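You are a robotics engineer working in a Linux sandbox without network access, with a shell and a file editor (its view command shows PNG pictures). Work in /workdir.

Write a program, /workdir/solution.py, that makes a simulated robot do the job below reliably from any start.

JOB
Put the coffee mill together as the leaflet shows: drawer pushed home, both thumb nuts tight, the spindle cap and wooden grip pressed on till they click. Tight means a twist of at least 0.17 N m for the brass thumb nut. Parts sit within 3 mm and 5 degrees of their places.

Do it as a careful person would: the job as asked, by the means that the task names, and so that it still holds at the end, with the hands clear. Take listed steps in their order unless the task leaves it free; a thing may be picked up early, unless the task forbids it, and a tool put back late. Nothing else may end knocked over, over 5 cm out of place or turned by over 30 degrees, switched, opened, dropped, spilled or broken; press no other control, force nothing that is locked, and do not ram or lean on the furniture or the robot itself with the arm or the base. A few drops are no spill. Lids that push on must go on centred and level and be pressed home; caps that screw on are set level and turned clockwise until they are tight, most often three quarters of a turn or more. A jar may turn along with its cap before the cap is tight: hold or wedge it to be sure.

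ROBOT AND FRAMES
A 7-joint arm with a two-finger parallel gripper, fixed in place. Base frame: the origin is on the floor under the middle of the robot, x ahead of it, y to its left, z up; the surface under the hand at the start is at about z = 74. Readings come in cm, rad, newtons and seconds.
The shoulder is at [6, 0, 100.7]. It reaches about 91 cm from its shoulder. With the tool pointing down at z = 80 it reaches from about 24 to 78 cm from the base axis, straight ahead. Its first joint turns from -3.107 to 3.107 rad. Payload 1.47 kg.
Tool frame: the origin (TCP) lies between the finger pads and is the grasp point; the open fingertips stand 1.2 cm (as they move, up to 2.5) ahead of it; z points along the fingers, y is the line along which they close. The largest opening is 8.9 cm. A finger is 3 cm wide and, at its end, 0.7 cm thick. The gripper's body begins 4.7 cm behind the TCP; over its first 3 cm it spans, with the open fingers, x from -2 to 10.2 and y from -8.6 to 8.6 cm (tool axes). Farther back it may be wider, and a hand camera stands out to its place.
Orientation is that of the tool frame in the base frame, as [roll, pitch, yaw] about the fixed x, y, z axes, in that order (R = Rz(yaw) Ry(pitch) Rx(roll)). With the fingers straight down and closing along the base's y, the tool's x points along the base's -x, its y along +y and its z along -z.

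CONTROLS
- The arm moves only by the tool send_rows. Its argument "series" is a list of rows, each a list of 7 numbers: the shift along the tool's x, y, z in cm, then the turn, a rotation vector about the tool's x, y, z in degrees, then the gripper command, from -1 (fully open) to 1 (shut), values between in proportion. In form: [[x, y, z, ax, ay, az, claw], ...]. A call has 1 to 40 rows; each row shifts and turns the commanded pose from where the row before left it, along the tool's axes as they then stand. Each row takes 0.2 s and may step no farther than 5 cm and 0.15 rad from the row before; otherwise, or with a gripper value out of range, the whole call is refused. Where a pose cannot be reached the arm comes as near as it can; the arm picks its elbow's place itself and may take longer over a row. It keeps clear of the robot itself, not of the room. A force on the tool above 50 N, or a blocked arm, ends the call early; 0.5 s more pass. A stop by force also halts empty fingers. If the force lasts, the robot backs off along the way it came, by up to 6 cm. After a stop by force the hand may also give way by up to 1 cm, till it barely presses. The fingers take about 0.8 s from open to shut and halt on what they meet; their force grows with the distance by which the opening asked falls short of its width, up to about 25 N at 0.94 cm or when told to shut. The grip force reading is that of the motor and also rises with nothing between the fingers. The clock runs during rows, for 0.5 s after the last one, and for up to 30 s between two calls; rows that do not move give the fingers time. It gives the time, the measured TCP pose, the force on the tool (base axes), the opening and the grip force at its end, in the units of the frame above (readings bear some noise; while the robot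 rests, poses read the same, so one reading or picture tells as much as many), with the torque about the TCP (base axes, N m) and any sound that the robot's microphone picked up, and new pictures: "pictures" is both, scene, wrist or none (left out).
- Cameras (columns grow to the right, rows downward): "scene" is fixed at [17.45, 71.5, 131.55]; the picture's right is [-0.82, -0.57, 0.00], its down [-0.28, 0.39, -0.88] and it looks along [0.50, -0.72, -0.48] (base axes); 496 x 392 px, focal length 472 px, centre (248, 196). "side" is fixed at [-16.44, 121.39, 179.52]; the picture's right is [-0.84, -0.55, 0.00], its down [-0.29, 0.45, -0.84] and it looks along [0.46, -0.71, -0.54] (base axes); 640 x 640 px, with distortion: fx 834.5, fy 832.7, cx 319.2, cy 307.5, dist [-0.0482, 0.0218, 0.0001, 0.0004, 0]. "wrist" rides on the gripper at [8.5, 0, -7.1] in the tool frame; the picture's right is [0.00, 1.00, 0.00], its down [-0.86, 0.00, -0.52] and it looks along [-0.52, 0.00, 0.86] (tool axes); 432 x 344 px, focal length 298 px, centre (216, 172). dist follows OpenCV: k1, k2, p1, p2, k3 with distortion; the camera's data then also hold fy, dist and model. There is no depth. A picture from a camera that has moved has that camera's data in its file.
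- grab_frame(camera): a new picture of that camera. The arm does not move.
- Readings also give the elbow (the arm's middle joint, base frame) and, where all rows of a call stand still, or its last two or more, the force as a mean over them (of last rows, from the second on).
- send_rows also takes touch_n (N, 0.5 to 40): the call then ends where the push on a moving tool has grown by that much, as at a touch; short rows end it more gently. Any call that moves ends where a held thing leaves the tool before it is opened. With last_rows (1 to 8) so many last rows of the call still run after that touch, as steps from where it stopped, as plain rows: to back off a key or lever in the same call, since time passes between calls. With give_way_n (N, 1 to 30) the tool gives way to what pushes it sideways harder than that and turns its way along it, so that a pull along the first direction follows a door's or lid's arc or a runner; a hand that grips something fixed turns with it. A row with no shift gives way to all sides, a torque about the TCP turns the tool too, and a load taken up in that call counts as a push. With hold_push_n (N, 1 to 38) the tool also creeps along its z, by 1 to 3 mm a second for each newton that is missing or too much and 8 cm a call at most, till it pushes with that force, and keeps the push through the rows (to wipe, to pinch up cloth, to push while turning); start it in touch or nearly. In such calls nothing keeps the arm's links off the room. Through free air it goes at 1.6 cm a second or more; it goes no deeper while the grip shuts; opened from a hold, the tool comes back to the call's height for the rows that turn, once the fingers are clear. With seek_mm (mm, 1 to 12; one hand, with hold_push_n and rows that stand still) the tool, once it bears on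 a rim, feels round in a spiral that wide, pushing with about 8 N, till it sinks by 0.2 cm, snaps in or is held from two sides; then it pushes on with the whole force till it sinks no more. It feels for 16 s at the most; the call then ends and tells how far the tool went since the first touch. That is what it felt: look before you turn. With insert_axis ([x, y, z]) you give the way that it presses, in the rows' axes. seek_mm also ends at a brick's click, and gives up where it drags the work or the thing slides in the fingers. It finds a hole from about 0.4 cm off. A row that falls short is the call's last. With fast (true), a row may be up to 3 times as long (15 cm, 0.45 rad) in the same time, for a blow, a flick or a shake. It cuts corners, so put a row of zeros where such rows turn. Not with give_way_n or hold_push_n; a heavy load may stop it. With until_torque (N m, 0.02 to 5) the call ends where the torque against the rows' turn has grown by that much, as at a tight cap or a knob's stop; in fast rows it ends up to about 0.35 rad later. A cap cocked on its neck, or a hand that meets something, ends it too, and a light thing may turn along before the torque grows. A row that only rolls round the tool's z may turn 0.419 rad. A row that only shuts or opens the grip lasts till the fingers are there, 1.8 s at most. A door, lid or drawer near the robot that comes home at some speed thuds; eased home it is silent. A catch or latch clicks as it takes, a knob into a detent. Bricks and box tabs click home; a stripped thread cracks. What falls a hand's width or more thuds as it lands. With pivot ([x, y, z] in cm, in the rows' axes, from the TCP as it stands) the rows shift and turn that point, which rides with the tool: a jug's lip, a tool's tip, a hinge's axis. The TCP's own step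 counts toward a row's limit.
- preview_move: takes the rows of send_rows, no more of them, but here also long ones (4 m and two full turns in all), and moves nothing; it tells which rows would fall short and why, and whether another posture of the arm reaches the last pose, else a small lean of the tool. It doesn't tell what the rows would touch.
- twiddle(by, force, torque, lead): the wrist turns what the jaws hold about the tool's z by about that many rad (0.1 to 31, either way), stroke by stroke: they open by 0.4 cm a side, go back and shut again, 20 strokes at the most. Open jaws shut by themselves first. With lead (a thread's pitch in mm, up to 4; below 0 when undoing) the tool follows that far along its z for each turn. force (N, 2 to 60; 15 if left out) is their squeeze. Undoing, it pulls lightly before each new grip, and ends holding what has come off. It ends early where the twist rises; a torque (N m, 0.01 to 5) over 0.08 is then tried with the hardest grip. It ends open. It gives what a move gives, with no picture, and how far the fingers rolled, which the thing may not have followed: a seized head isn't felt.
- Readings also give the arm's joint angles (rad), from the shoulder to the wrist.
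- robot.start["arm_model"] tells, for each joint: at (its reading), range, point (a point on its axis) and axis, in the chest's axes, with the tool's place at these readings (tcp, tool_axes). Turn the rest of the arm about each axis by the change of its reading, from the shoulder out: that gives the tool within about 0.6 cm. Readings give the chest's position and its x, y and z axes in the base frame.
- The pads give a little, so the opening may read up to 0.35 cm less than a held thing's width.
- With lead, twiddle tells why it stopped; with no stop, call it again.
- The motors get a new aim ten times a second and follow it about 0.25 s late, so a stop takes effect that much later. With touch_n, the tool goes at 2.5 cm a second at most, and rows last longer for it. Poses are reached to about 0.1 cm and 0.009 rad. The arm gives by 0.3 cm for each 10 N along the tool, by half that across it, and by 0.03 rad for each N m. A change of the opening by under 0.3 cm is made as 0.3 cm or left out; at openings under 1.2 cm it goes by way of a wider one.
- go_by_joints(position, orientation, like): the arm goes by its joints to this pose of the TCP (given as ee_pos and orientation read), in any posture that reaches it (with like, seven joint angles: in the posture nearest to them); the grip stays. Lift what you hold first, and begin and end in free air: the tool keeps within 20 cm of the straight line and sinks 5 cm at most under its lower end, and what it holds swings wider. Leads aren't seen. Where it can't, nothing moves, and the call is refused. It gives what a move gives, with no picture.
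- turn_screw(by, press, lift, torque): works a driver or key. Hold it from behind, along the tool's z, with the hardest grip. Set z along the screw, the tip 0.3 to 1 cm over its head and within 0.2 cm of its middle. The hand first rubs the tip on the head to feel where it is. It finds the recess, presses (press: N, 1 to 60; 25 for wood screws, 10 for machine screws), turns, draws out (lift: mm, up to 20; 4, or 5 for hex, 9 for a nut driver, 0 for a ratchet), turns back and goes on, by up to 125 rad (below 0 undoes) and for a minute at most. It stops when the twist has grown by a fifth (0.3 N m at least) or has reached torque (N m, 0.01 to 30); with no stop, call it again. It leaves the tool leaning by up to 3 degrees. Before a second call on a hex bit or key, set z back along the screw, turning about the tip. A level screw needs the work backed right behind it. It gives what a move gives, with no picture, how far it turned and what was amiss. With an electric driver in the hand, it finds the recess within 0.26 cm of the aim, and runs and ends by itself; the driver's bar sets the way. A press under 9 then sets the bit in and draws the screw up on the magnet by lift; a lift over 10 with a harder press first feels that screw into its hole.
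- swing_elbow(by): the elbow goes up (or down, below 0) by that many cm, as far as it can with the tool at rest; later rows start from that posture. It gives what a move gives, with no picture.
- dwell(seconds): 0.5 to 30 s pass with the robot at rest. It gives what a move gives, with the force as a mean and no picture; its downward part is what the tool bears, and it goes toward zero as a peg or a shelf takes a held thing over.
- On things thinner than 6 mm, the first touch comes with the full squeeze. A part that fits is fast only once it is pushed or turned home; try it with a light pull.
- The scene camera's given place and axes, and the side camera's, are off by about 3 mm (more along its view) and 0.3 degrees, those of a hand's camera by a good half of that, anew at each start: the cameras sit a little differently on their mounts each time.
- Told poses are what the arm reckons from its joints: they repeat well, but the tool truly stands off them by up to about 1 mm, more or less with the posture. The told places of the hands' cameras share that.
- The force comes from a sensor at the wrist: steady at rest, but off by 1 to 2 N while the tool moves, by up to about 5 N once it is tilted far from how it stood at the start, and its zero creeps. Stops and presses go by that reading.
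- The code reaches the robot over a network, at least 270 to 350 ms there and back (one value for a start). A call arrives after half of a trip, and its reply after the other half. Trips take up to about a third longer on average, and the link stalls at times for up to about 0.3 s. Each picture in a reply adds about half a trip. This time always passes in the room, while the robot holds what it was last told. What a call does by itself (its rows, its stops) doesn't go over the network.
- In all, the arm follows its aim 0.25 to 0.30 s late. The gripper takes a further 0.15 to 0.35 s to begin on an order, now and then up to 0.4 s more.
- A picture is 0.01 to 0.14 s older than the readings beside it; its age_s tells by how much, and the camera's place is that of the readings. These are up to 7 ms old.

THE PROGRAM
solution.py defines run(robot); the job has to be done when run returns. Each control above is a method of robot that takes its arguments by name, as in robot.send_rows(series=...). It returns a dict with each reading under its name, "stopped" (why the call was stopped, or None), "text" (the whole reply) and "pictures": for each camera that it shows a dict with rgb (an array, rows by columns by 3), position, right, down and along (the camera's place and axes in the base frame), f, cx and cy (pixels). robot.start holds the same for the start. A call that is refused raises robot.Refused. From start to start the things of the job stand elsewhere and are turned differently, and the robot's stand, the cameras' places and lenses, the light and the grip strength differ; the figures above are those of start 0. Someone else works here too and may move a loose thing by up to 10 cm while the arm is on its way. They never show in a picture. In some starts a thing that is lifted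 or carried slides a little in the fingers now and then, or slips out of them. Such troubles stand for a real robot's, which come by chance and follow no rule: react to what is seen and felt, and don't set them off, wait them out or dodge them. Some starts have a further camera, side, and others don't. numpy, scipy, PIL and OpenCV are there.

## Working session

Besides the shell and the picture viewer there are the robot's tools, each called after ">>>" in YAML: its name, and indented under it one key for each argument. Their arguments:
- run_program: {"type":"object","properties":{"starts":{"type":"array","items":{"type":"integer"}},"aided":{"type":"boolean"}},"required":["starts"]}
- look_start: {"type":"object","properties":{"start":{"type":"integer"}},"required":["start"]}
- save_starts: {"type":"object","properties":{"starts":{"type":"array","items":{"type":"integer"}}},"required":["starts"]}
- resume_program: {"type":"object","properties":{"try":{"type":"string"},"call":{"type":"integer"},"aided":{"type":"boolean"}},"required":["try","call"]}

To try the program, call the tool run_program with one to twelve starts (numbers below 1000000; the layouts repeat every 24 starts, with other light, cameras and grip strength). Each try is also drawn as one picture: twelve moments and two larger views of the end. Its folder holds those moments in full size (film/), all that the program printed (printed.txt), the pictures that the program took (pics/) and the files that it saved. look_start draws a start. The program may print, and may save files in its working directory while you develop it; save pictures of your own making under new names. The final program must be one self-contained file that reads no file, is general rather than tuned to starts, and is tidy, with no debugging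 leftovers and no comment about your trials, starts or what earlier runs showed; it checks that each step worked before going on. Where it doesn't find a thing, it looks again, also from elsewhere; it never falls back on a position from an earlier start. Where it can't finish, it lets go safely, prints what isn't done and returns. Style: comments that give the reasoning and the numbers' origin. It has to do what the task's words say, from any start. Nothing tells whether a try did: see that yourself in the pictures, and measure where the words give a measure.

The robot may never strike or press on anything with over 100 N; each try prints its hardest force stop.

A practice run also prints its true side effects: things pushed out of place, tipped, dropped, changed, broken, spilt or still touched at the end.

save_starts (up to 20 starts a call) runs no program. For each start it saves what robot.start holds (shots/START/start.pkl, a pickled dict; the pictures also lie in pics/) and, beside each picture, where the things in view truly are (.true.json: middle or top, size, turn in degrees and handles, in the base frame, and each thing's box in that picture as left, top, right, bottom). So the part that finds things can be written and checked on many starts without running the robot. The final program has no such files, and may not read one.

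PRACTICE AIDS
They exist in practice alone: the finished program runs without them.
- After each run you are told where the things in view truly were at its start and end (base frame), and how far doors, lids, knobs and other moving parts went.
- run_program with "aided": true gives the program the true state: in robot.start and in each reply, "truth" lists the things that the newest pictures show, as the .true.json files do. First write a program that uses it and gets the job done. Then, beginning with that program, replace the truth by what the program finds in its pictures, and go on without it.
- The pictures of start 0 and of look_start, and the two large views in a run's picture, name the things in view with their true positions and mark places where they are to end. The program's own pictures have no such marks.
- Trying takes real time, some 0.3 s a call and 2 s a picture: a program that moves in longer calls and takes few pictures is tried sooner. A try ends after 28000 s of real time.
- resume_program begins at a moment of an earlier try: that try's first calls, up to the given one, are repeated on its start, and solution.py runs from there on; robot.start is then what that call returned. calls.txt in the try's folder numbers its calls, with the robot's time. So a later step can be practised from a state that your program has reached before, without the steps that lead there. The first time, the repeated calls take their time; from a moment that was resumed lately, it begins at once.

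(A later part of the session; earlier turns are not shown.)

>>> run_program:
  starts: [96,97,98,99,100,101,102,103,104,105,106,107]
  aided: true

```text
start 96: the program ran to its end; ended at 84 s after 63 calls; force stops 0; side effects: none; picture: runs/029_start96/film.png
truly, at the start (base frame, cm): coffee mill middle [70.3, -8.8, 81.9], turned -91.0 degrees; ring burr middle [75.4, 10.9, 76.1], turned 180.0 degrees; mill spindle middle [74.5, 5.5, 81.4], turned -90.0 degrees; coil spring middle [70.1, 3.9, 75.8], turned 165.0 degrees; spring collar middle [68.0, 9.5, 75.8], turned -90.0 degrees; bean hopper middle [80.6, 31.7, 76.5], turned -128.0 degrees; brass pillar middle [69.6, 33.1, 76.3], turned 31.0 degrees; hopper lid middle [80.1, -31.2, 75.9], turned -90.0 degrees; brass pillar middle [68.5, 24.8, 77.1], turned -10.0 degrees; hopper lid middle [69.4, -27.5, 75.9], turned 105.0 degrees; iron bridge middle [56.0, 16.0, 76.0], turned -90.0 degrees; bearing bush middle [58.4, 31.3, 74.7], turned 79.0 degrees; setting wheel middle [61.5, 8.0, 75.8], turned -90.0 degrees; fibre washer middle [57.0, -29.0, 75.7], turned -90.0 degrees; crank handle middle [63.5, -31.0, 76.4], turned -90.0 degrees; mill drawer middle [73.2, -55.0, 76.9], turned 104.0 degrees
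truly, at the end (base frame, cm): coffee mill middle [70.3, -8.8, 81.9], turned -91.0 degrees; ring burr middle [75.4, 10.9, 76.1], turned 180.0 degrees; mill spindle middle [74.5, 5.5, 81.4], turned -90.0 degrees; coil spring middle [70.1, 3.9, 75.8], turned 165.0 degrees; spring collar middle [68.0, 9.5, 75.8], turned -90.0 degrees; bean hopper middle [80.6, 31.7, 76.5], turned -128.0 degrees; brass pillar middle [69.6, 33.1, 76.3], turned 31.0 degrees; hopper lid middle [80.1, -31.2, 75.9], turned -90.0 degrees; brass pillar middle [68.5, 24.8, 77.1], turned -10.0 degrees; hopper lid middle [69.4, -27.5, 75.9], turned 105.0 degrees; iron bridge middle [56.0, 16.0, 76.0], turned -90.0 degrees; bearing bush middle [58.4, 31.3, 74.7], turned 79.0 degrees; setting wheel middle [61.5, 8.0, 75.8], turned -90.0 degrees; fibre washer middle [57.0, -29.0, 75.7], turned -90.0 degrees; crank handle middle [63.5, -31.0, 76.4], turned -90.0 degrees; mill drawer middle [73.2, -55.0, 76.9], turned 104.0 degrees

start 97: the program ran to its end; ended at 89 s after 63 calls; force stops 0; side effects: none; picture: runs/029_start97/film.png
truly, at the start (base frame, cm): coffee mill middle [67.5, -3.1, 81.9], turned 87.0 degrees; ring burr middle [71.9, 21.6, 76.1], turned 140.0 degrees; mill spindle middle [69.5, 15.5, 81.4], turned -90.0 degrees; coil spring middle [70.6, 9.8, 75.0], turned 24.0 degrees; spring collar middle [63.0, 19.5, 75.8], turned -90.0 degrees; bean hopper middle [71.5, 41.1, 76.6], turned -82.0 degrees; brass pillar middle [70.0, 28.4, 77.1], turned 61.0 degrees; hopper lid middle [75.1, -21.2, 75.9], turned -90.0 degrees; brass pillar middle [62.5, 8.8, 76.3], turned -126.0 degrees; hopper lid middle [67.3, -21.2, 75.9], turned -90.0 degrees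; iron bridge middle [51.0, 26.0, 76.0], turned -90.0 degrees; bearing bush middle [59.8, 44.0, 74.7], turned 110.0 degrees; setting wheel middle [56.5, 18.0, 75.8], turned -90.0 degrees; fibre washer middle [52.0, -19.0, 75.7], turned -90.0 degrees; crank handle middle [58.5, -21.0, 76.4], turned -90.0 degrees; mill drawer middle [68.7, -42.9, 77.0], turned -2.0 degrees
truly, at the end (base frame, cm): coffee mill middle [67.5, -3.1, 81.9], turned 87.0 degrees; ring burr middle [71.9, 21.6, 76.1], turned 140.0 degrees; mill spindle middle [69.5, 15.5, 81.4], turned -90.0 degrees; coil spring middle [70.6, 9.8, 75.0], turned 24.0 degrees; spring collar middle [63.0, 19.5, 75.8], turned -90.0 degrees; bean hopper middle [71.5, 41.1, 76.6], turned -82.0 degrees; brass pillar middle [70.0, 28.4, 77.1], turned 61.0 degrees; hopper lid middle [75.1, -21.2, 75.9], turned -90.0 degrees; brass pillar middle [62.5, 8.8, 76.3], turned -126.0 degrees; hopper lid middle [67.3, -21.2, 75.9], turned -90.0 degrees; iron bridge middle [51.0, 26.0, 76.0], turned -90.0 degrees; bearing bush middle [59.8, 44.0, 74.7], turned 110.0 degrees; setting wheel middle [56.5, 18.0, 75.8], turned -90.0 degrees; fibre washer middle [52.0, -19.0, 75.7], turned -90.0 degrees; crank handle middle [58.5, -21.0, 76.4], turned -90.0 degrees; mill drawer middle [68.7, -42.9, 77.0], turned -2.0 degrees

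start 98: the program ran to its end; ended at 80 s after 63 calls; force stops 0; side effects: none; picture: runs/029_start98/film.png
truly, at the start (base frame, cm): coffee mill middle [70.5, -8.4, 81.9], turned -90.0 degrees; ring burr middle [77.0, 19.3, 76.1], turned -95.0 degrees; mill spindle middle [74.5, 10.5, 81.4], turned -90.0 degrees; coil spring middle [67.7, 23.1, 75.8], turned 31.0 degrees; spring collar middle [68.0, 14.5, 75.8], turned -90.0 degrees; bean hopper middle [82.0, 31.4, 76.9], turned -6.0 degrees; brass pillar middle [69.9, 41.5, 76.3], turned -94.0 degrees; hopper lid middle [80.1, -26.2, 75.9], turned -90.0 degrees; brass pillar middle [66.9, 8.9, 77.1], turned 108.0 degrees; hopper lid middle [72.3, -26.2, 75.9], turned -90.0 degrees; iron bridge middle [56.0, 21.0, 76.0], turned -90.0 degrees; bearing bush middle [59.8, 32.2, 75.5], turned 39.0 degrees; setting wheel middle [61.5, 13.0, 75.8], turned -90.0 degrees; fibre washer middle [57.0, -24.0, 75.7], turned -90.0 degrees; crank handle middle [63.5, -26.0, 76.4], turned -90.0 degrees; mill drawer middle [69.8, -43.3, 77.2], turned 98.0 degrees
truly, at the end (base frame, cm): coffee mill middle [70.5, -8.4, 81.9], turned -90.0 degrees; ring burr middle [77.0, 19.3, 76.1], turned -95.0 degrees; mill spindle middle [74.5, 10.5, 81.4], turned -90.0 degrees; coil spring middle [67.7, 23.1, 75.8], turned 31.0 degrees; spring collar middle [68.0, 14.5, 75.8], turned -90.0 degrees; bean hopper middle [82.0, 31.4, 76.9], turned -6.0 degrees; brass pillar middle [69.9, 41.5, 76.3], turned -94.0 degrees; hopper lid middle [80.1, -26.2, 75.9], turned -90.0 degrees; brass pillar middle [66.9, 8.9, 77.1], turned 108.0 degrees; hopper lid middle [72.3, -26.2, 75.9], turned -90.0 degrees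; iron bridge middle [56.0, 21.0, 76.0], turned -90.0 degrees; bearing bush middle [59.8, 32.2, 75.5], turned 39.0 degrees; setting wheel middle [61.5, 13.0, 75.8], turned -90.0 degrees; fibre washer middle [57.0, -24.0, 75.7], turned -90.0 degrees; crank handle middle [63.5, -26.0, 76.4], turned -90.0 degrees; mill drawer middle [69.8, -43.3, 77.2], turned 98.0 degrees

start 99: the program ran to its end; ended at 79 s after 63 calls; force stops 0; side effects: none; picture: runs/029_start99/film.png
truly, at the start (base frame, cm): coffee mill middle [68.3, -5.2, 81.9], turned 90.0 degrees; ring burr middle [61.7, 40.9, 75.3], turned 7.0 degrees; mill spindle middle [69.5, 10.5, 81.4], turned -90.0 degrees; coil spring middle [65.7, 33.5, 75.8], turned 147.0 degrees; spring collar middle [63.0, 14.5, 75.8], turned -90.0 degrees; bean hopper middle [76.3, 31.8, 76.9], turned 92.0 degrees; brass pillar middle [70.8, 16.9, 77.1], turned 96.0 degrees; hopper lid middle [75.1, -26.2, 75.9], turned -90.0 degrees; brass pillar middle [77.1, 16.9, 77.1], turned 162.0 degrees; hopper lid middle [65.0, -22.0, 75.9], turned -93.0 degrees; iron bridge middle [51.0, 21.0, 76.0], turned -90.0 degrees; bearing bush middle [55.2, 39.8, 74.7], turned -72.0 degrees; setting wheel middle [56.5, 13.0, 75.8], turned -90.0 degrees; fibre washer middle [52.0, -24.0, 75.7], turned -90.0 degrees; crank handle middle [58.5, -26.0, 76.4], turned -90.0 degrees; mill drawer middle [58.1, -48.5, 77.0], turned -82.0 degrees
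truly, at the end (base frame, cm): coffee mill middle [68.3, -5.2, 81.9], turned 90.0 degrees; ring burr middle [61.7, 40.9, 75.3], turned 7.0 degrees; mill spindle middle [69.5, 10.5, 81.4], turned -90.0 degrees; coil spring middle [65.7, 33.5, 75.8], turned 147.0 degrees; spring collar middle [63.0, 14.5, 75.8], turned -90.0 degrees; bean hopper middle [76.3, 31.8, 76.9], turned 92.0 degrees; brass pillar middle [70.8, 16.9, 77.1], turned 96.0 degrees; hopper lid middle [75.1, -26.2, 75.9], turned -90.0 degrees; brass pillar middle [77.1, 16.9, 77.1], turned 162.0 degrees; hopper lid middle [65.0, -22.0, 75.9], turned -93.0 degrees; iron bridge middle [51.0, 21.0, 76.0], turned -90.0 degrees; bearing bush middle [55.2, 39.8, 74.7], turned -72.0 degrees; setting wheel middle [56.5, 13.0, 75.8], turned -90.0 degrees; fibre washer middle [52.0, -24.0, 75.7], turned -90.0 degrees; crank handle middle [58.5, -26.0, 76.4], turned -90.0 degrees; mill drawer middle [58.1, -48.5, 77.0], turned -82.0 degrees

start 100: the program ran to its end; ended at 84 s after 63 calls; force stops 0; side effects: none; picture: runs/029_start100/film.png
truly, at the start (base frame, cm): coffee mill middle [59.0, -15.0, 81.9], turned 173.0 degrees; ring burr middle [81.5, 22.2, 75.3], turned 179.0 degrees; mill spindle middle [69.5, 0.5, 81.4], turned -90.0 degrees; coil spring middle [74.6, -0.6, 75.8], turned 63.0 degrees; spring collar middle [63.0, 4.5, 75.8], turned -90.0 degrees; bean hopper middle [70.8, 15.5, 76.9], turned -72.0 degrees; brass pillar middle [61.5, 1.0, 77.1], turned -67.0 degrees; hopper lid middle [75.1, -36.2, 75.9], turned -90.0 degrees; brass pillar middle [61.9, 28.1, 74.8], turned -180.0 degrees; hopper lid middle [67.3, -36.2, 75.9], turned -90.0 degrees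; iron bridge middle [51.0, 11.0, 76.0], turned -90.0 degrees; bearing bush middle [56.6, 15.4, 75.5], turned 129.0 degrees; setting wheel middle [56.5, 3.0, 75.8], turned -90.0 degrees; fibre washer middle [52.0, -34.0, 75.7], turned -90.0 degrees; crank handle middle [58.5, -36.0, 76.4], turned -90.0 degrees; mill drawer middle [64.0, -54.3, 77.2], turned 115.0 degrees
truly, at the end (base frame, cm): coffee mill middle [59.0, -15.0, 81.9], turned 173.0 degrees; ring burr middle [81.5, 22.2, 75.3], turned 179.0 degrees; mill spindle middle [69.5, 0.5, 81.4], turned -90.0 degrees; coil spring middle [74.6, -0.6, 75.8], turned 63.0 degrees; spring collar middle [63.0, 4.5, 75.8], turned -90.0 degrees; bean hopper middle [70.8, 15.5, 76.9], turned -72.0 degrees; brass pillar middle [61.5, 1.0, 77.1], turned -67.0 degrees; hopper lid middle [75.1, -36.2, 75.9], turned -90.0 degrees; brass pillar middle [61.9, 28.1, 74.8], turned -180.0 degrees; hopper lid middle [67.3, -36.2, 75.9], turned -90.0 degrees; iron bridge middle [51.0, 11.0, 76.0], turned -90.0 degrees; bearing bush middle [56.6, 15.4, 75.5], turned 129.0 degrees; setting wheel middle [56.5, 3.0, 75.8], turned -90.0 degrees; fibre washer middle [52.0, -34.0, 75.7], turned -90.0 degrees; crank handle middle [58.5, -36.0, 76.4], turned -90.0 degrees; mill drawer middle [64.0, -54.3, 77.2], turned 115.0 degrees

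start 101: the program ran to its end; ended at 84 s after 63 calls; force stops 0; side effects: none; picture: runs/029_start101/film.png
truly, at the start (base frame, cm): coffee mill middle [65.1, -1.0, 81.9], turned -161.0 degrees; ring burr middle [63.6, 38.8, 76.1], turned -41.0 degrees; mill spindle middle [69.5, 15.5, 81.4], turned -90.0 degrees; coil spring middle [67.4, 21.4, 75.8], turned -163.0 degrees; spring collar middle [63.0, 19.5, 75.8], turned -90.0 degrees; bean hopper middle [78.0, 33.0, 76.9], turned -135.0 degrees; brass pillar middle [66.7, 44.4, 76.3], turned -177.0 degrees; hopper lid middle [75.1, -21.2, 75.9], turned -90.0 degrees; brass pillar middle [65.1, 10.1, 74.8], turned -2.0 degrees; hopper lid middle [67.3, -21.2, 75.9], turned -90.0 degrees; iron bridge middle [51.0, 26.0, 76.0], turned -90.0 degrees; bearing bush middle [54.3, 45.7, 74.7], turned -12.0 degrees; setting wheel middle [56.5, 18.0, 75.8], turned -90.0 degrees; fibre washer middle [52.0, -19.0, 75.7], turned -90.0 degrees; crank handle middle [58.5, -21.0, 76.4], turned -90.0 degrees; mill drawer middle [64.1, -40.6, 77.2], turned 28.0 degrees
truly, at the end (base frame, cm): coffee mill middle [65.1, -1.0, 81.9], turned -161.0 degrees; ring burr middle [63.6, 38.8, 76.1], turned -41.0 degrees; mill spindle middle [69.5, 15.5, 81.4], turned -90.0 degrees; coil spring middle [67.4, 21.4, 75.8], turned -163.0 degrees; spring collar middle [63.0, 19.5, 75.8], turned -90.0 degrees; bean hopper middle [78.0, 33.0, 76.9], turned -135.0 degrees; brass pillar middle [66.7, 44.4, 76.3], turned -177.0 degrees; hopper lid middle [75.1, -21.2, 75.9], turned -90.0 degrees; brass pillar middle [65.1, 10.1, 74.8], turned -2.0 degrees; hopper lid middle [67.3, -21.2, 75.9], turned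 -90.0 degrees; iron bridge middle [51.0, 26.0, 76.0], turned -90.0 degrees; bearing bush middle [54.3, 45.7, 74.7], turned -12.0 degrees; setting wheel middle [56.5, 18.0, 75.8], turned -90.0 degrees; fibre washer middle [52.0, -19.0, 75.7], turned -90.0 degrees; crank handle middle [58.5, -21.0, 76.4], turned -90.0 degrees; mill drawer middle [64.1, -40.6, 77.2], turned 28.0 degrees

start 102: the program ran to its end; ended at 80 s after 63 calls; force stops 0; side effects: none; picture: runs/029_start102/film.png
truly, at the start (base frame, cm): coffee mill middle [64.6, -16.3, 81.9], turned -31.0 degrees; ring burr middle [75.0, 6.5, 76.1], turned -90.0 degrees; mill spindle middle [69.5, 0.5, 81.4], turned -90.0 degrees; coil spring middle [68.3, 8.8, 75.8], turned 2.0 degrees; spring collar middle [63.0, 4.5, 75.8], turned -90.0 degrees; bean hopper middle [81.5, 19.1, 76.5], turned -85.0 degrees; brass pillar middle [66.6, 29.7, 76.3], turned 27.0 degrees; hopper lid middle [75.1, -36.2, 75.9], turned -90.0 degrees; brass pillar middle [62.9, 30.8, 76.3], turned -173.0 degrees; hopper lid middle [67.3, -36.2, 75.9], turned -90.0 degrees; iron bridge middle [51.0, 11.0, 76.0], turned -90.0 degrees; bearing bush middle [57.6, 8.0, 75.5], turned -104.0 degrees; setting wheel middle [56.5, 3.0, 75.8], turned -90.0 degrees; fibre washer middle [52.0, -34.0, 75.7], turned -90.0 degrees; crank handle middle [58.5, -36.0, 76.4], turned -90.0 degrees; mill drawer middle [68.2, -59.9, 77.0], turned 130.0 degrees
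truly, at the end (base frame, cm): coffee mill middle [64.6, -16.3, 81.9], turned -31.0 degrees; ring burr middle [75.0, 6.5, 76.1], turned -90.0 degrees; mill spindle middle [69.5, 0.5, 81.4], turned -90.0 degrees; coil spring middle [68.3, 8.8, 75.8], turned 2.0 degrees; spring collar middle [63.0, 4.5, 75.8], turned -90.0 degrees; bean hopper middle [81.5, 19.1, 76.5], turned -85.0 degrees; brass pillar middle [66.6, 29.7, 76.3], turned 27.0 degrees; hopper lid middle [75.1, -36.2, 75.9], turned -90.0 degrees; brass pillar middle [62.9, 30.8, 76.3], turned -173.0 degrees; hopper lid middle [67.3, -36.2, 75.9], turned -90.0 degrees; iron bridge middle [51.0, 11.0, 76.0], turned -90.0 degrees; bearing bush middle [57.6, 8.0, 75.5], turned -104.0 degrees; setting wheel middle [56.5, 3.0, 75.8], turned -90.0 degrees; fibre washer middle [52.0, -34.0, 75.7], turned -90.0 degrees; crank handle middle [58.5, -36.0, 76.4], turned -90.0 degrees; mill drawer middle [68.2, -59.9, 77.0], turned 130.0 degrees

start 103: the program ran to its end; ended at 83 s after 63 calls; force stops 0; side effects: none; picture: runs/029_start103/film.png
truly, at the start (base frame, cm): coffee mill middle [70.8, -9.5, 81.9], turned -177.0 degrees; ring burr middle [62.2, 22.0, 76.1], turned 15.0 degrees; mill spindle middle [69.5, 5.5, 81.4], turned -90.0 degrees; coil spring middle [61.9, 36.4, 75.0], turned -152.0 degrees; spring collar middle [63.0, 9.5, 75.8], turned -90.0 degrees; bean hopper middle [72.3, 22.8, 76.9], turned -90.0 degrees; brass pillar middle [69.4, 1.3, 76.3], turned -19.0 degrees; hopper lid middle [75.1, -31.2, 75.9], turned -90.0 degrees; brass pillar middle [81.6, 22.3, 76.3], turned -170.0 degrees; hopper lid middle [67.3, -31.2, 75.9], turned -90.0 degrees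; iron bridge middle [51.0, 16.0, 76.0], turned -90.0 degrees; bearing bush middle [55.2, 34.7, 74.7], turned 19.0 degrees; setting wheel middle [56.5, 8.0, 75.8], turned -90.0 degrees; fibre washer middle [52.0, -29.0, 75.7], turned -90.0 degrees; crank handle middle [59.0, -28.2, 76.4], turned -94.0 degrees; mill drawer middle [70.2, -51.2, 77.2], turned -77.0 degrees
truly, at the end (base frame, cm): coffee mill middle [70.8, -9.5, 81.9], turned -177.0 degrees; ring burr middle [62.2, 22.0, 76.1], turned 15.0 degrees; mill spindle middle [69.5, 5.5, 81.4], turned -90.0 degrees; coil spring middle [61.9, 36.4, 75.0], turned -152.0 degrees; spring collar middle [63.0, 9.5, 75.8], turned -90.0 degrees; bean hopper middle [72.3, 22.8, 76.9], turned -90.0 degrees; brass pillar middle [69.4, 1.3, 76.3], turned -19.0 degrees; hopper lid middle [75.1, -31.2, 75.9], turned -90.0 degrees; brass pillar middle [81.6, 22.3, 76.3], turned -170.0 degrees; hopper lid middle [67.3, -31.2, 75.9], turned -90.0 degrees; iron bridge middle [51.0, 16.0, 76.0], turned -90.0 degrees; bearing bush middle [55.2, 34.7, 74.7], turned 19.0 degrees; setting wheel middle [56.5, 8.0, 75.8], turned -90.0 degrees; fibre washer middle [52.0, -29.0, 75.7], turned -90.0 degrees; crank handle middle [59.0, -28.2, 76.4], turned -94.0 degrees; mill drawer middle [70.2, -51.2, 77.2], turned -77.0 degrees

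start 104: the program ran to its end; ended at 83 s after 63 calls; force stops 0; side effects: none; picture: runs/029_start104/film.png
truly, at the start (base frame, cm): coffee mill middle [70.3, -16.9, 81.9], turned -90.0 degrees; ring burr middle [73.7, 5.9, 76.1], turned -63.0 degrees; mill spindle middle [69.5, 0.5, 81.4], turned -90.0 degrees; coil spring middle [64.8, 24.3, 75.8], turned -118.0 degrees; spring collar middle [63.0, 4.5, 75.8], turned -90.0 degrees; bean hopper middle [76.7, 26.8, 76.5], turned 17.0 degrees; brass pillar middle [68.1, 4.9, 77.1], turned 3.0 degrees; hopper lid middle [74.8, -36.7, 75.9], turned -90.0 degrees; brass pillar middle [65.6, -3.4, 76.3], turned 36.0 degrees; hopper lid middle [67.0, -36.7, 75.9], turned -90.0 degrees; iron bridge middle [51.0, 11.0, 76.0], turned -90.0 degrees; bearing bush middle [48.5, 23.6, 75.5], turned -99.0 degrees; setting wheel middle [56.5, 3.0, 75.8], turned -90.0 degrees; fibre washer middle [51.7, -34.6, 75.7], turned -90.0 degrees; crank handle middle [57.5, -34.2, 76.4], turned -81.0 degrees; mill drawer middle [64.9, -55.3, 77.2], turned 11.0 degrees
truly, at the end (base frame, cm): coffee mill middle [70.3, -16.9, 81.9], turned -90.0 degrees; ring burr middle [73.7, 5.9, 76.1], turned -63.0 degrees; mill spindle middle [69.5, 0.5, 81.4], turned -90.0 degrees; coil spring middle [64.8, 24.3, 75.8], turned -118.0 degrees; spring collar middle [63.0, 4.5, 75.8], turned -90.0 degrees; bean hopper middle [76.7, 26.8, 76.5], turned 17.0 degrees; brass pillar middle [68.1, 4.9, 77.1], turned 3.0 degrees; hopper lid middle [74.8, -36.7, 75.9], turned -90.0 degrees; brass pillar middle [65.6, -3.4, 76.3], turned 36.0 degrees; hopper lid middle [67.0, -36.7, 75.9], turned -90.0 degrees; iron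 bridge middle [51.0, 11.0, 76.0], turned -90.0 degrees; bearing bush middle [48.5, 23.6, 75.5], turned -99.0 degrees; setting wheel middle [56.5, 3.0, 75.8], turned -90.0 degrees; fibre washer middle [51.7, -34.6, 75.7], turned -90.0 degrees; crank handle middle [57.5, -34.2, 76.4], turned -81.0 degrees; mill drawer middle [64.9, -55.3, 77.2], turned 11.0 degrees

start 105: the program ran to its end; ended at 82 s after 63 calls; force stops 0; side effects: none; picture: runs/029_start105/film.png
truly, at the start (base frame, cm): coffee mill middle [63.6, -12.4, 81.9], turned 170.0 degrees; ring burr middle [75.7, 2.7, 76.1], turned 25.0 degrees; mill spindle middle [69.5, 5.5, 81.4], turned -90.0 degrees; coil spring middle [63.1, 33.3, 75.0], turned 159.0 degrees; spring collar middle [63.0, 9.5, 75.8], turned -90.0 degrees; bean hopper middle [72.3, 31.1, 76.6], turned 102.0 degrees; brass pillar middle [61.0, 28.4, 77.1], turned -2.0 degrees; hopper lid middle [74.9, -32.3, 75.9], turned -90.0 degrees; brass pillar middle [67.4, 14.2, 77.1], turned -49.0 degrees; hopper lid middle [67.1, -32.3, 75.9], turned -90.0 degrees; iron bridge middle [51.0, 16.0, 76.0], turned -90.0 degrees; bearing bush middle [58.8, 13.3, 75.5], turned -19.0 degrees; setting wheel middle [56.5, 8.0, 75.8], turned -90.0 degrees; fibre washer middle [51.8, -30.2, 75.7], turned -90.0 degrees; crank handle middle [58.3, -32.2, 76.4], turned -90.0 degrees; mill drawer middle [70.3, -46.3, 77.2], turned -90.0 degrees
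truly, at the end (base frame, cm): coffee mill middle [63.6, -12.4, 81.9], turned 170.0 degrees; ring burr middle [75.7, 2.7, 76.1], turned 25.0 degrees; mill spindle middle [69.5, 5.5, 81.4], turned -90.0 degrees; coil spring middle [63.1, 33.3, 75.0], turned 159.0 degrees; spring collar middle [63.0, 9.5, 75.8], turned -90.0 degrees; bean hopper middle [72.3, 31.1, 76.6], turned 102.0 degrees; brass pillar middle [61.0, 28.4, 77.1], turned -2.0 degrees; hopper lid middle [74.9, -32.3, 75.9], turned -90.0 degrees; brass pillar middle [67.4, 14.2, 77.1], turned -49.0 degrees; hopper lid middle [67.1, -32.3, 75.9], turned -90.0 degrees; iron bridge middle [51.0, 16.0, 76.0], turned -90.0 degrees; bearing bush middle [58.8, 13.3, 75.5], turned -19.0 degrees; setting wheel middle [56.5, 8.0, 75.8], turned -90.0 degrees; fibre washer middle [51.8, -30.2, 75.7], turned -90.0 degrees; crank handle middle [58.3, -32.2, 76.4], turned -90.0 degrees; mill drawer middle [70.3, -46.3, 77.2], turned -90.0 degrees

start 106: the program ran to its end; ended at 82 s after 65 calls; force stops 0; side effects: none; picture: runs/029_start106/film.png
truly, at the start (base frame, cm): coffee mill middle [67.5, -6.0, 81.9], turned -90.0 degrees; ring burr middle [75.2, 9.0, 76.1], turned -9.0 degrees; mill spindle middle [69.5, 10.5, 81.4], turned -90.0 degrees; coil spring middle [68.6, 5.2, 75.0], turned 15.0 degrees; spring collar middle [63.0, 14.5, 75.8], turned -90.0 degrees; bean hopper middle [80.5, 21.0, 76.6], turned -149.0 degrees; brass pillar middle [74.1, 38.9, 76.3], turned 139.0 degrees; hopper lid middle [74.7, -26.4, 75.9], turned -89.0 degrees; brass pillar middle [69.5, 16.6, 77.1], turned -133.0 degrees; hopper lid middle [65.6, -22.6, 75.9], turned -118.0 degrees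; iron bridge middle [51.0, 21.0, 76.0], turned -90.0 degrees; bearing bush middle [57.0, 20.0, 75.5], turned -90.0 degrees; setting wheel middle [56.5, 13.0, 75.8], turned -90.0 degrees; fibre washer middle [51.5, -24.6, 75.7], turned -89.0 degrees; crank handle middle [58.1, -26.5, 76.4], turned -89.0 degrees; mill drawer middle [69.3, -49.3, 77.0], turned 42.0 degrees
truly, at the end (base frame, cm): coffee mill middle [67.5, -6.0, 81.9], turned -90.0 degrees; ring burr middle [75.2, 9.0, 76.1], turned -9.0 degrees; mill spindle middle [69.5, 10.5, 81.4], turned -90.0 degrees; spring collar middle [63.0, 14.5, 75.8], turned -90.0 degrees; bean hopper middle [80.5, 21.0, 76.6], turned -149.0 degrees; brass pillar middle [74.1, 38.9, 76.3], turned 139.0 degrees; hopper lid middle [74.7, -26.4, 75.9], turned -89.0 degrees; brass pillar middle [69.5, 16.6, 77.1], turned -133.0 degrees; hopper lid middle [65.6, -22.6, 75.9], turned -118.0 degrees; iron bridge middle [51.0, 21.0, 76.0], turned -90.0 degrees; bearing bush middle [57.0, 20.0, 75.5], turned -90.0 degrees; setting wheel middle [56.5, 13.0, 75.8], turned -90.0 degrees; fibre washer middle [51.5, -24.6, 75.7], turned -89.0 degrees; crank handle middle [58.1, -26.5, 76.4], turned -89.0 degrees; mill drawer middle [69.3, -49.3, 77.0], turned 42.0 degrees; brass thumb nut middle [53.8, 39.7, 74.7], turned 66.0 degrees

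start 107: the program ran to its end; ended at 80 s after 63 calls; force stops 0; side effects: none; picture: runs/029_start107/film.png
truly, at the start (base frame, cm): coffee mill middle [72.9, -3.9, 81.9], turned 5.0 degrees; ring burr middle [75.7, 9.2, 76.1], turned 96.0 degrees; mill spindle middle [69.5, 10.5, 81.4], turned -90.0 degrees; coil spring middle [62.8, 38.7, 75.0], turned -161.0 degrees; spring collar middle [63.0, 14.5, 75.8], turned -90.0 degrees; bean hopper middle [78.3, 27.8, 76.9], turned 88.0 degrees; brass pillar middle [76.3, 16.9, 77.1], turned 161.0 degrees; hopper lid middle [75.1, -26.2, 75.9], turned -90.0 degrees; brass pillar middle [71.5, 15.5, 77.1], turned 82.0 degrees; hopper lid middle [65.6, -26.1, 75.9], turned -74.0 degrees; iron bridge middle [51.0, 21.0, 76.0], turned -90.0 degrees; bearing bush middle [47.2, 32.2, 75.0], turned -68.0 degrees; setting wheel middle [56.5, 13.0, 75.8], turned -90.0 degrees; fibre washer middle [52.0, -24.0, 75.7], turned -90.0 degrees; crank handle middle [58.5, -26.0, 76.4], turned -90.0 degrees; mill drawer middle [63.2, -38.7, 77.2], turned -89.0 degrees
truly, at the end (base frame, cm): coffee mill middle [72.9, -3.9, 81.9], turned 5.0 degrees; ring burr middle [75.7, 9.2, 76.1], turned 96.0 degrees; mill spindle middle [69.5, 10.5, 81.4], turned -90.0 degrees; coil spring middle [62.8, 38.7, 75.0], turned -161.0 degrees; spring collar middle [63.0, 14.5, 75.8], turned -90.0 degrees; bean hopper middle [78.3, 27.8, 76.9], turned 88.0 degrees; brass pillar middle [76.3, 16.9, 77.1], turned 161.0 degrees; hopper lid middle [75.1, -26.2, 75.9], turned -90.0 degrees; brass pillar middle [71.5, 15.5, 77.1], turned 82.0 degrees; hopper lid middle [65.6, -26.1, 75.9], turned -74.0 degrees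; iron bridge middle [51.0, 21.0, 76.0], turned -90.0 degrees; bearing bush middle [47.2, 32.2, 75.0], turned -68.0 degrees; setting wheel middle [56.5, 13.0, 75.8], turned -90.0 degrees; fibre washer middle [52.0, -24.0, 75.7], turned -90.0 degrees; crank handle middle [58.5, -26.0, 76.4], turned -90.0 degrees; mill drawer middle [63.2, -38.7, 77.2], turned -89.0 degrees
```

```bash
cd /workdir; head -12 tmp/mem.txt; sed -n 30,40p tmp/mem.txt; cat runs/029_start96/log.txt; grep -h -E "no ik|refused" runs/029*/log.txt | sort | uniq -c
```

```text
Mem:            3984         287        3654          13         261        3697
USER       PID %CPU %MEM    VSZ   RSS TTY      STAT START   TIME COMMAND
root         1  0.2  0.3  64888 13080 ?        S<Ll Dec27   0:28 /process_api --firecracker-init --addr 0.0.0.0:2024 --max-ws-buffer-size 32768 --block-local-connections --log-vsock-port 5002 --contro
Mem:            3984         574        3346          13         282        3410
USER       PID %CPU %MEM    VSZ   RSS TTY      STAT START   TIME COMMAND
Mem:            3984         709        3203          13         291        3275
USER       PID %CPU %MEM    VSZ   RSS TTY      STAT START   TIME COMMAND
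USER       PID %CPU %MEM    VSZ   RSS TTY      STAT START   TIME COMMAND
Mem:            3984         362        3392          13         453        3622
USER       PID %CPU %MEM    VSZ   RSS TTY      STAT START   TIME COMMAND
root         1  0.2  0.3  66172 13848 ?        S<Ll Dec27   0:31 /process_api --firecracker-init --addr 0.0.0.0:2024 --max-ws-buffer-size 32768 --block-local-connections --log-vsock-port 5002 --contro
sv58_-54 t: 11.8 [-0.02  0.03  0.03] [-0.04 -0.   -0.13] [ 0.17 -0.   -0.17  0.   -0.01 -0.    0.01]
sv58_-40 t: 14.1 [-0.11 -0.08 -0.01] [-0.01 -0.    0.28] [ 0.06 -0.   -0.06  0.   -0.   -0.    0.  ]
sv58_-27 t: 15.8 [-0.06 -0.   -0.03] [ 0.02 -0.12  0.2 ] [-0.05 -0.    0.05  0.    0.01 -0.   -0.  ]
sv58_-14 t: 17.5 [-0.07 -0.04 -0.03] [ 0.2  -0.12  0.02] [-0.16 -0.    0.16  0.    0.02  0.   -0.01]
sv58_0 t: 19.6 [-0.06 -0.06 -0.02] [ 0.11 -0.12 -0.22] [-0.27 -0.    0.26  0.    0.02  0.   -0.02]
sv58_14 t: 22.3 [ 0.05 -0.02  0.02] [-0.07 -0.12  0.09] [-0.06  0.    0.06 -0.    0.    0.    0.  ]
sv58_27 t: 24.0 [-0.06  0.01  0.01] [-0.13 -0.12  0.28] [-0.18 -0.    0.18  0.    0.01  0.   -0.  ]
sv58_40 t: 25.9 [-0.   -0.01  0.01] [-0.09 -0.12 -0.01] [-0.3  -0.    0.3  -0.    0.02  0.   -0.01]
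sv58_54 t: 28.1 [-0.02 -0.01 -0.02] [ 0.01 -0.12 -0.08] [-0.05  0.    0.05 -0.    0.    0.   -0.  ]
sv72_54 t: 30.1 [-0.03  0.01 -0.  ] [ 0.04 -0.18 -0.15] [ 0. -0. -0.  0. -0.  0. -0.]
sv72_40 t: 31.9 [ 0.15 -0.17 -0.01] [-0.17 -0.01  0.17] [-0.01 -0.    0.01  0.   -0.02 -0.    0.02]
sv72_27 t: 34.5 [-0.12  0.15  0.01] [ 0.16 -0.12 -0.08] [ 0.03 -0.   -0.02 -0.    0.04  0.   -0.03]
sv72_14 t: 36.9 [-0.07  0.16  0.04] [-0.16 -0.12 -0.06] [ 0.01 -0.   -0.01  0.   -0.01  0.    0.01]
sv72_0 t: 39.4 [0.02 0.09 0.04] [ 0.02  0.22 -0.13] [-0.   -0.    0.    0.   -0.01 -0.01  0.01]
sv72_-14 t: 41.1 [-0.04  0.04 -0.04] [ 0.03 -0.06 -0.07] [-0.   -0.    0.    0.    0.    0.   -0.01]
sv72_-27 t: 42.8 [-0.05  0.01  0.01] [0.17 0.05 0.25] [ 0.   -0.   -0.    0.    0.02 -0.   -0.02]
sv72_-40 t: 44.7 [-0.13  0.03  0.02] [-0.04 -0.01  0.01] [ 0.01 -0.   -0.01  0.01  0.01 -0.   -0.01]
sv72_-54 t: 46.6 [-0.07  0.11 -0.  ] [ 0.21 -0.12  0.07] [-0.   -0.    0.    0.01  0.01 -0.   -0.01]
mill-140 t: 51.3 [ 0.02 -0.03 -0.02] [0.09 0.17 0.09] [ 0.02  0.   -0.03 -0.    0.01  0.   -0.01]
mill-70 t: 53.9 [ 0.08  0.01 -0.02] [-0.14  0.13 -0.26] [-0.    0.    0.   -0.01 -0.    0.   -0.  ]
mill0 t: 57.2 [-0.03 -0.05 -0.01] [0.06 0.08 0.05] [-0.02 -0.    0.02  0.   -0.   -0.01  0.  ]
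mill70 t: 60.0 [ 0.06 -0.05 -0.04] [ 0.12 -0.1  -0.13] [-0.    0.01  0.01 -0.01 -0.01  0.01  0.  ]
mill140 t: 62.7 [ 0.01  0.   -0.02] [-0.09 -0.23  0.08] [-0.03 -0.    0.04  0.01 -0.02 -0.01  0.01]
c_crank handle t: 67.0 [ 0.04 -0.   -0.02] [ 0.1   0.01 -0.03] [ 0.02 -0.   -0.03  0.    0.02 -0.   -0.01]
c_coil spring t: 69.2 [-0.04  0.08 -0.05] [-0.35 -0.1   0.1 ] [ 0.   -0.    0.    0.   -0.01 -0.    0.01]
c_mill spindle t: 71.3 [-0.02 -0.01  0.  ] [0.05 0.29 0.05] [-0.01 -0.    0.01  0.   -0.01 -0.01  0.01]
c_spring collar t: 73.4 [-0.02 -0.   -0.04] [0.15 0.07 0.22] [-0.04 -0.    0.04  0.   -0.02 -0.    0.01]
c_ring burr t: 75.7 [ 0.02 -0.05  0.03] [ 0.01  0.18 -0.15] [-0.04  0.    0.04  0.   -0.03 -0.    0.02]
c_brass pillar t: 77.9 [-0.01 -0.08 -0.1 ] [-0.01 -0.1   0.15] [-0.   -0.    0.01  0.   -0.01 -0.    0.01]
c_bearing bush t: 80.4 [ 0.03 -0.07  0.02] [-0.08  0.3  -0.03] [-0.   -0.    0.    0.01 -0.   -0.01  0.  ]
c_brass pillar t: 83.3 [ 0.05  0.07 -0.01] [-0.2   0.12 -0.01] [ 0.02  0.   -0.02 -0.    0.   -0.   -0.  ]
```

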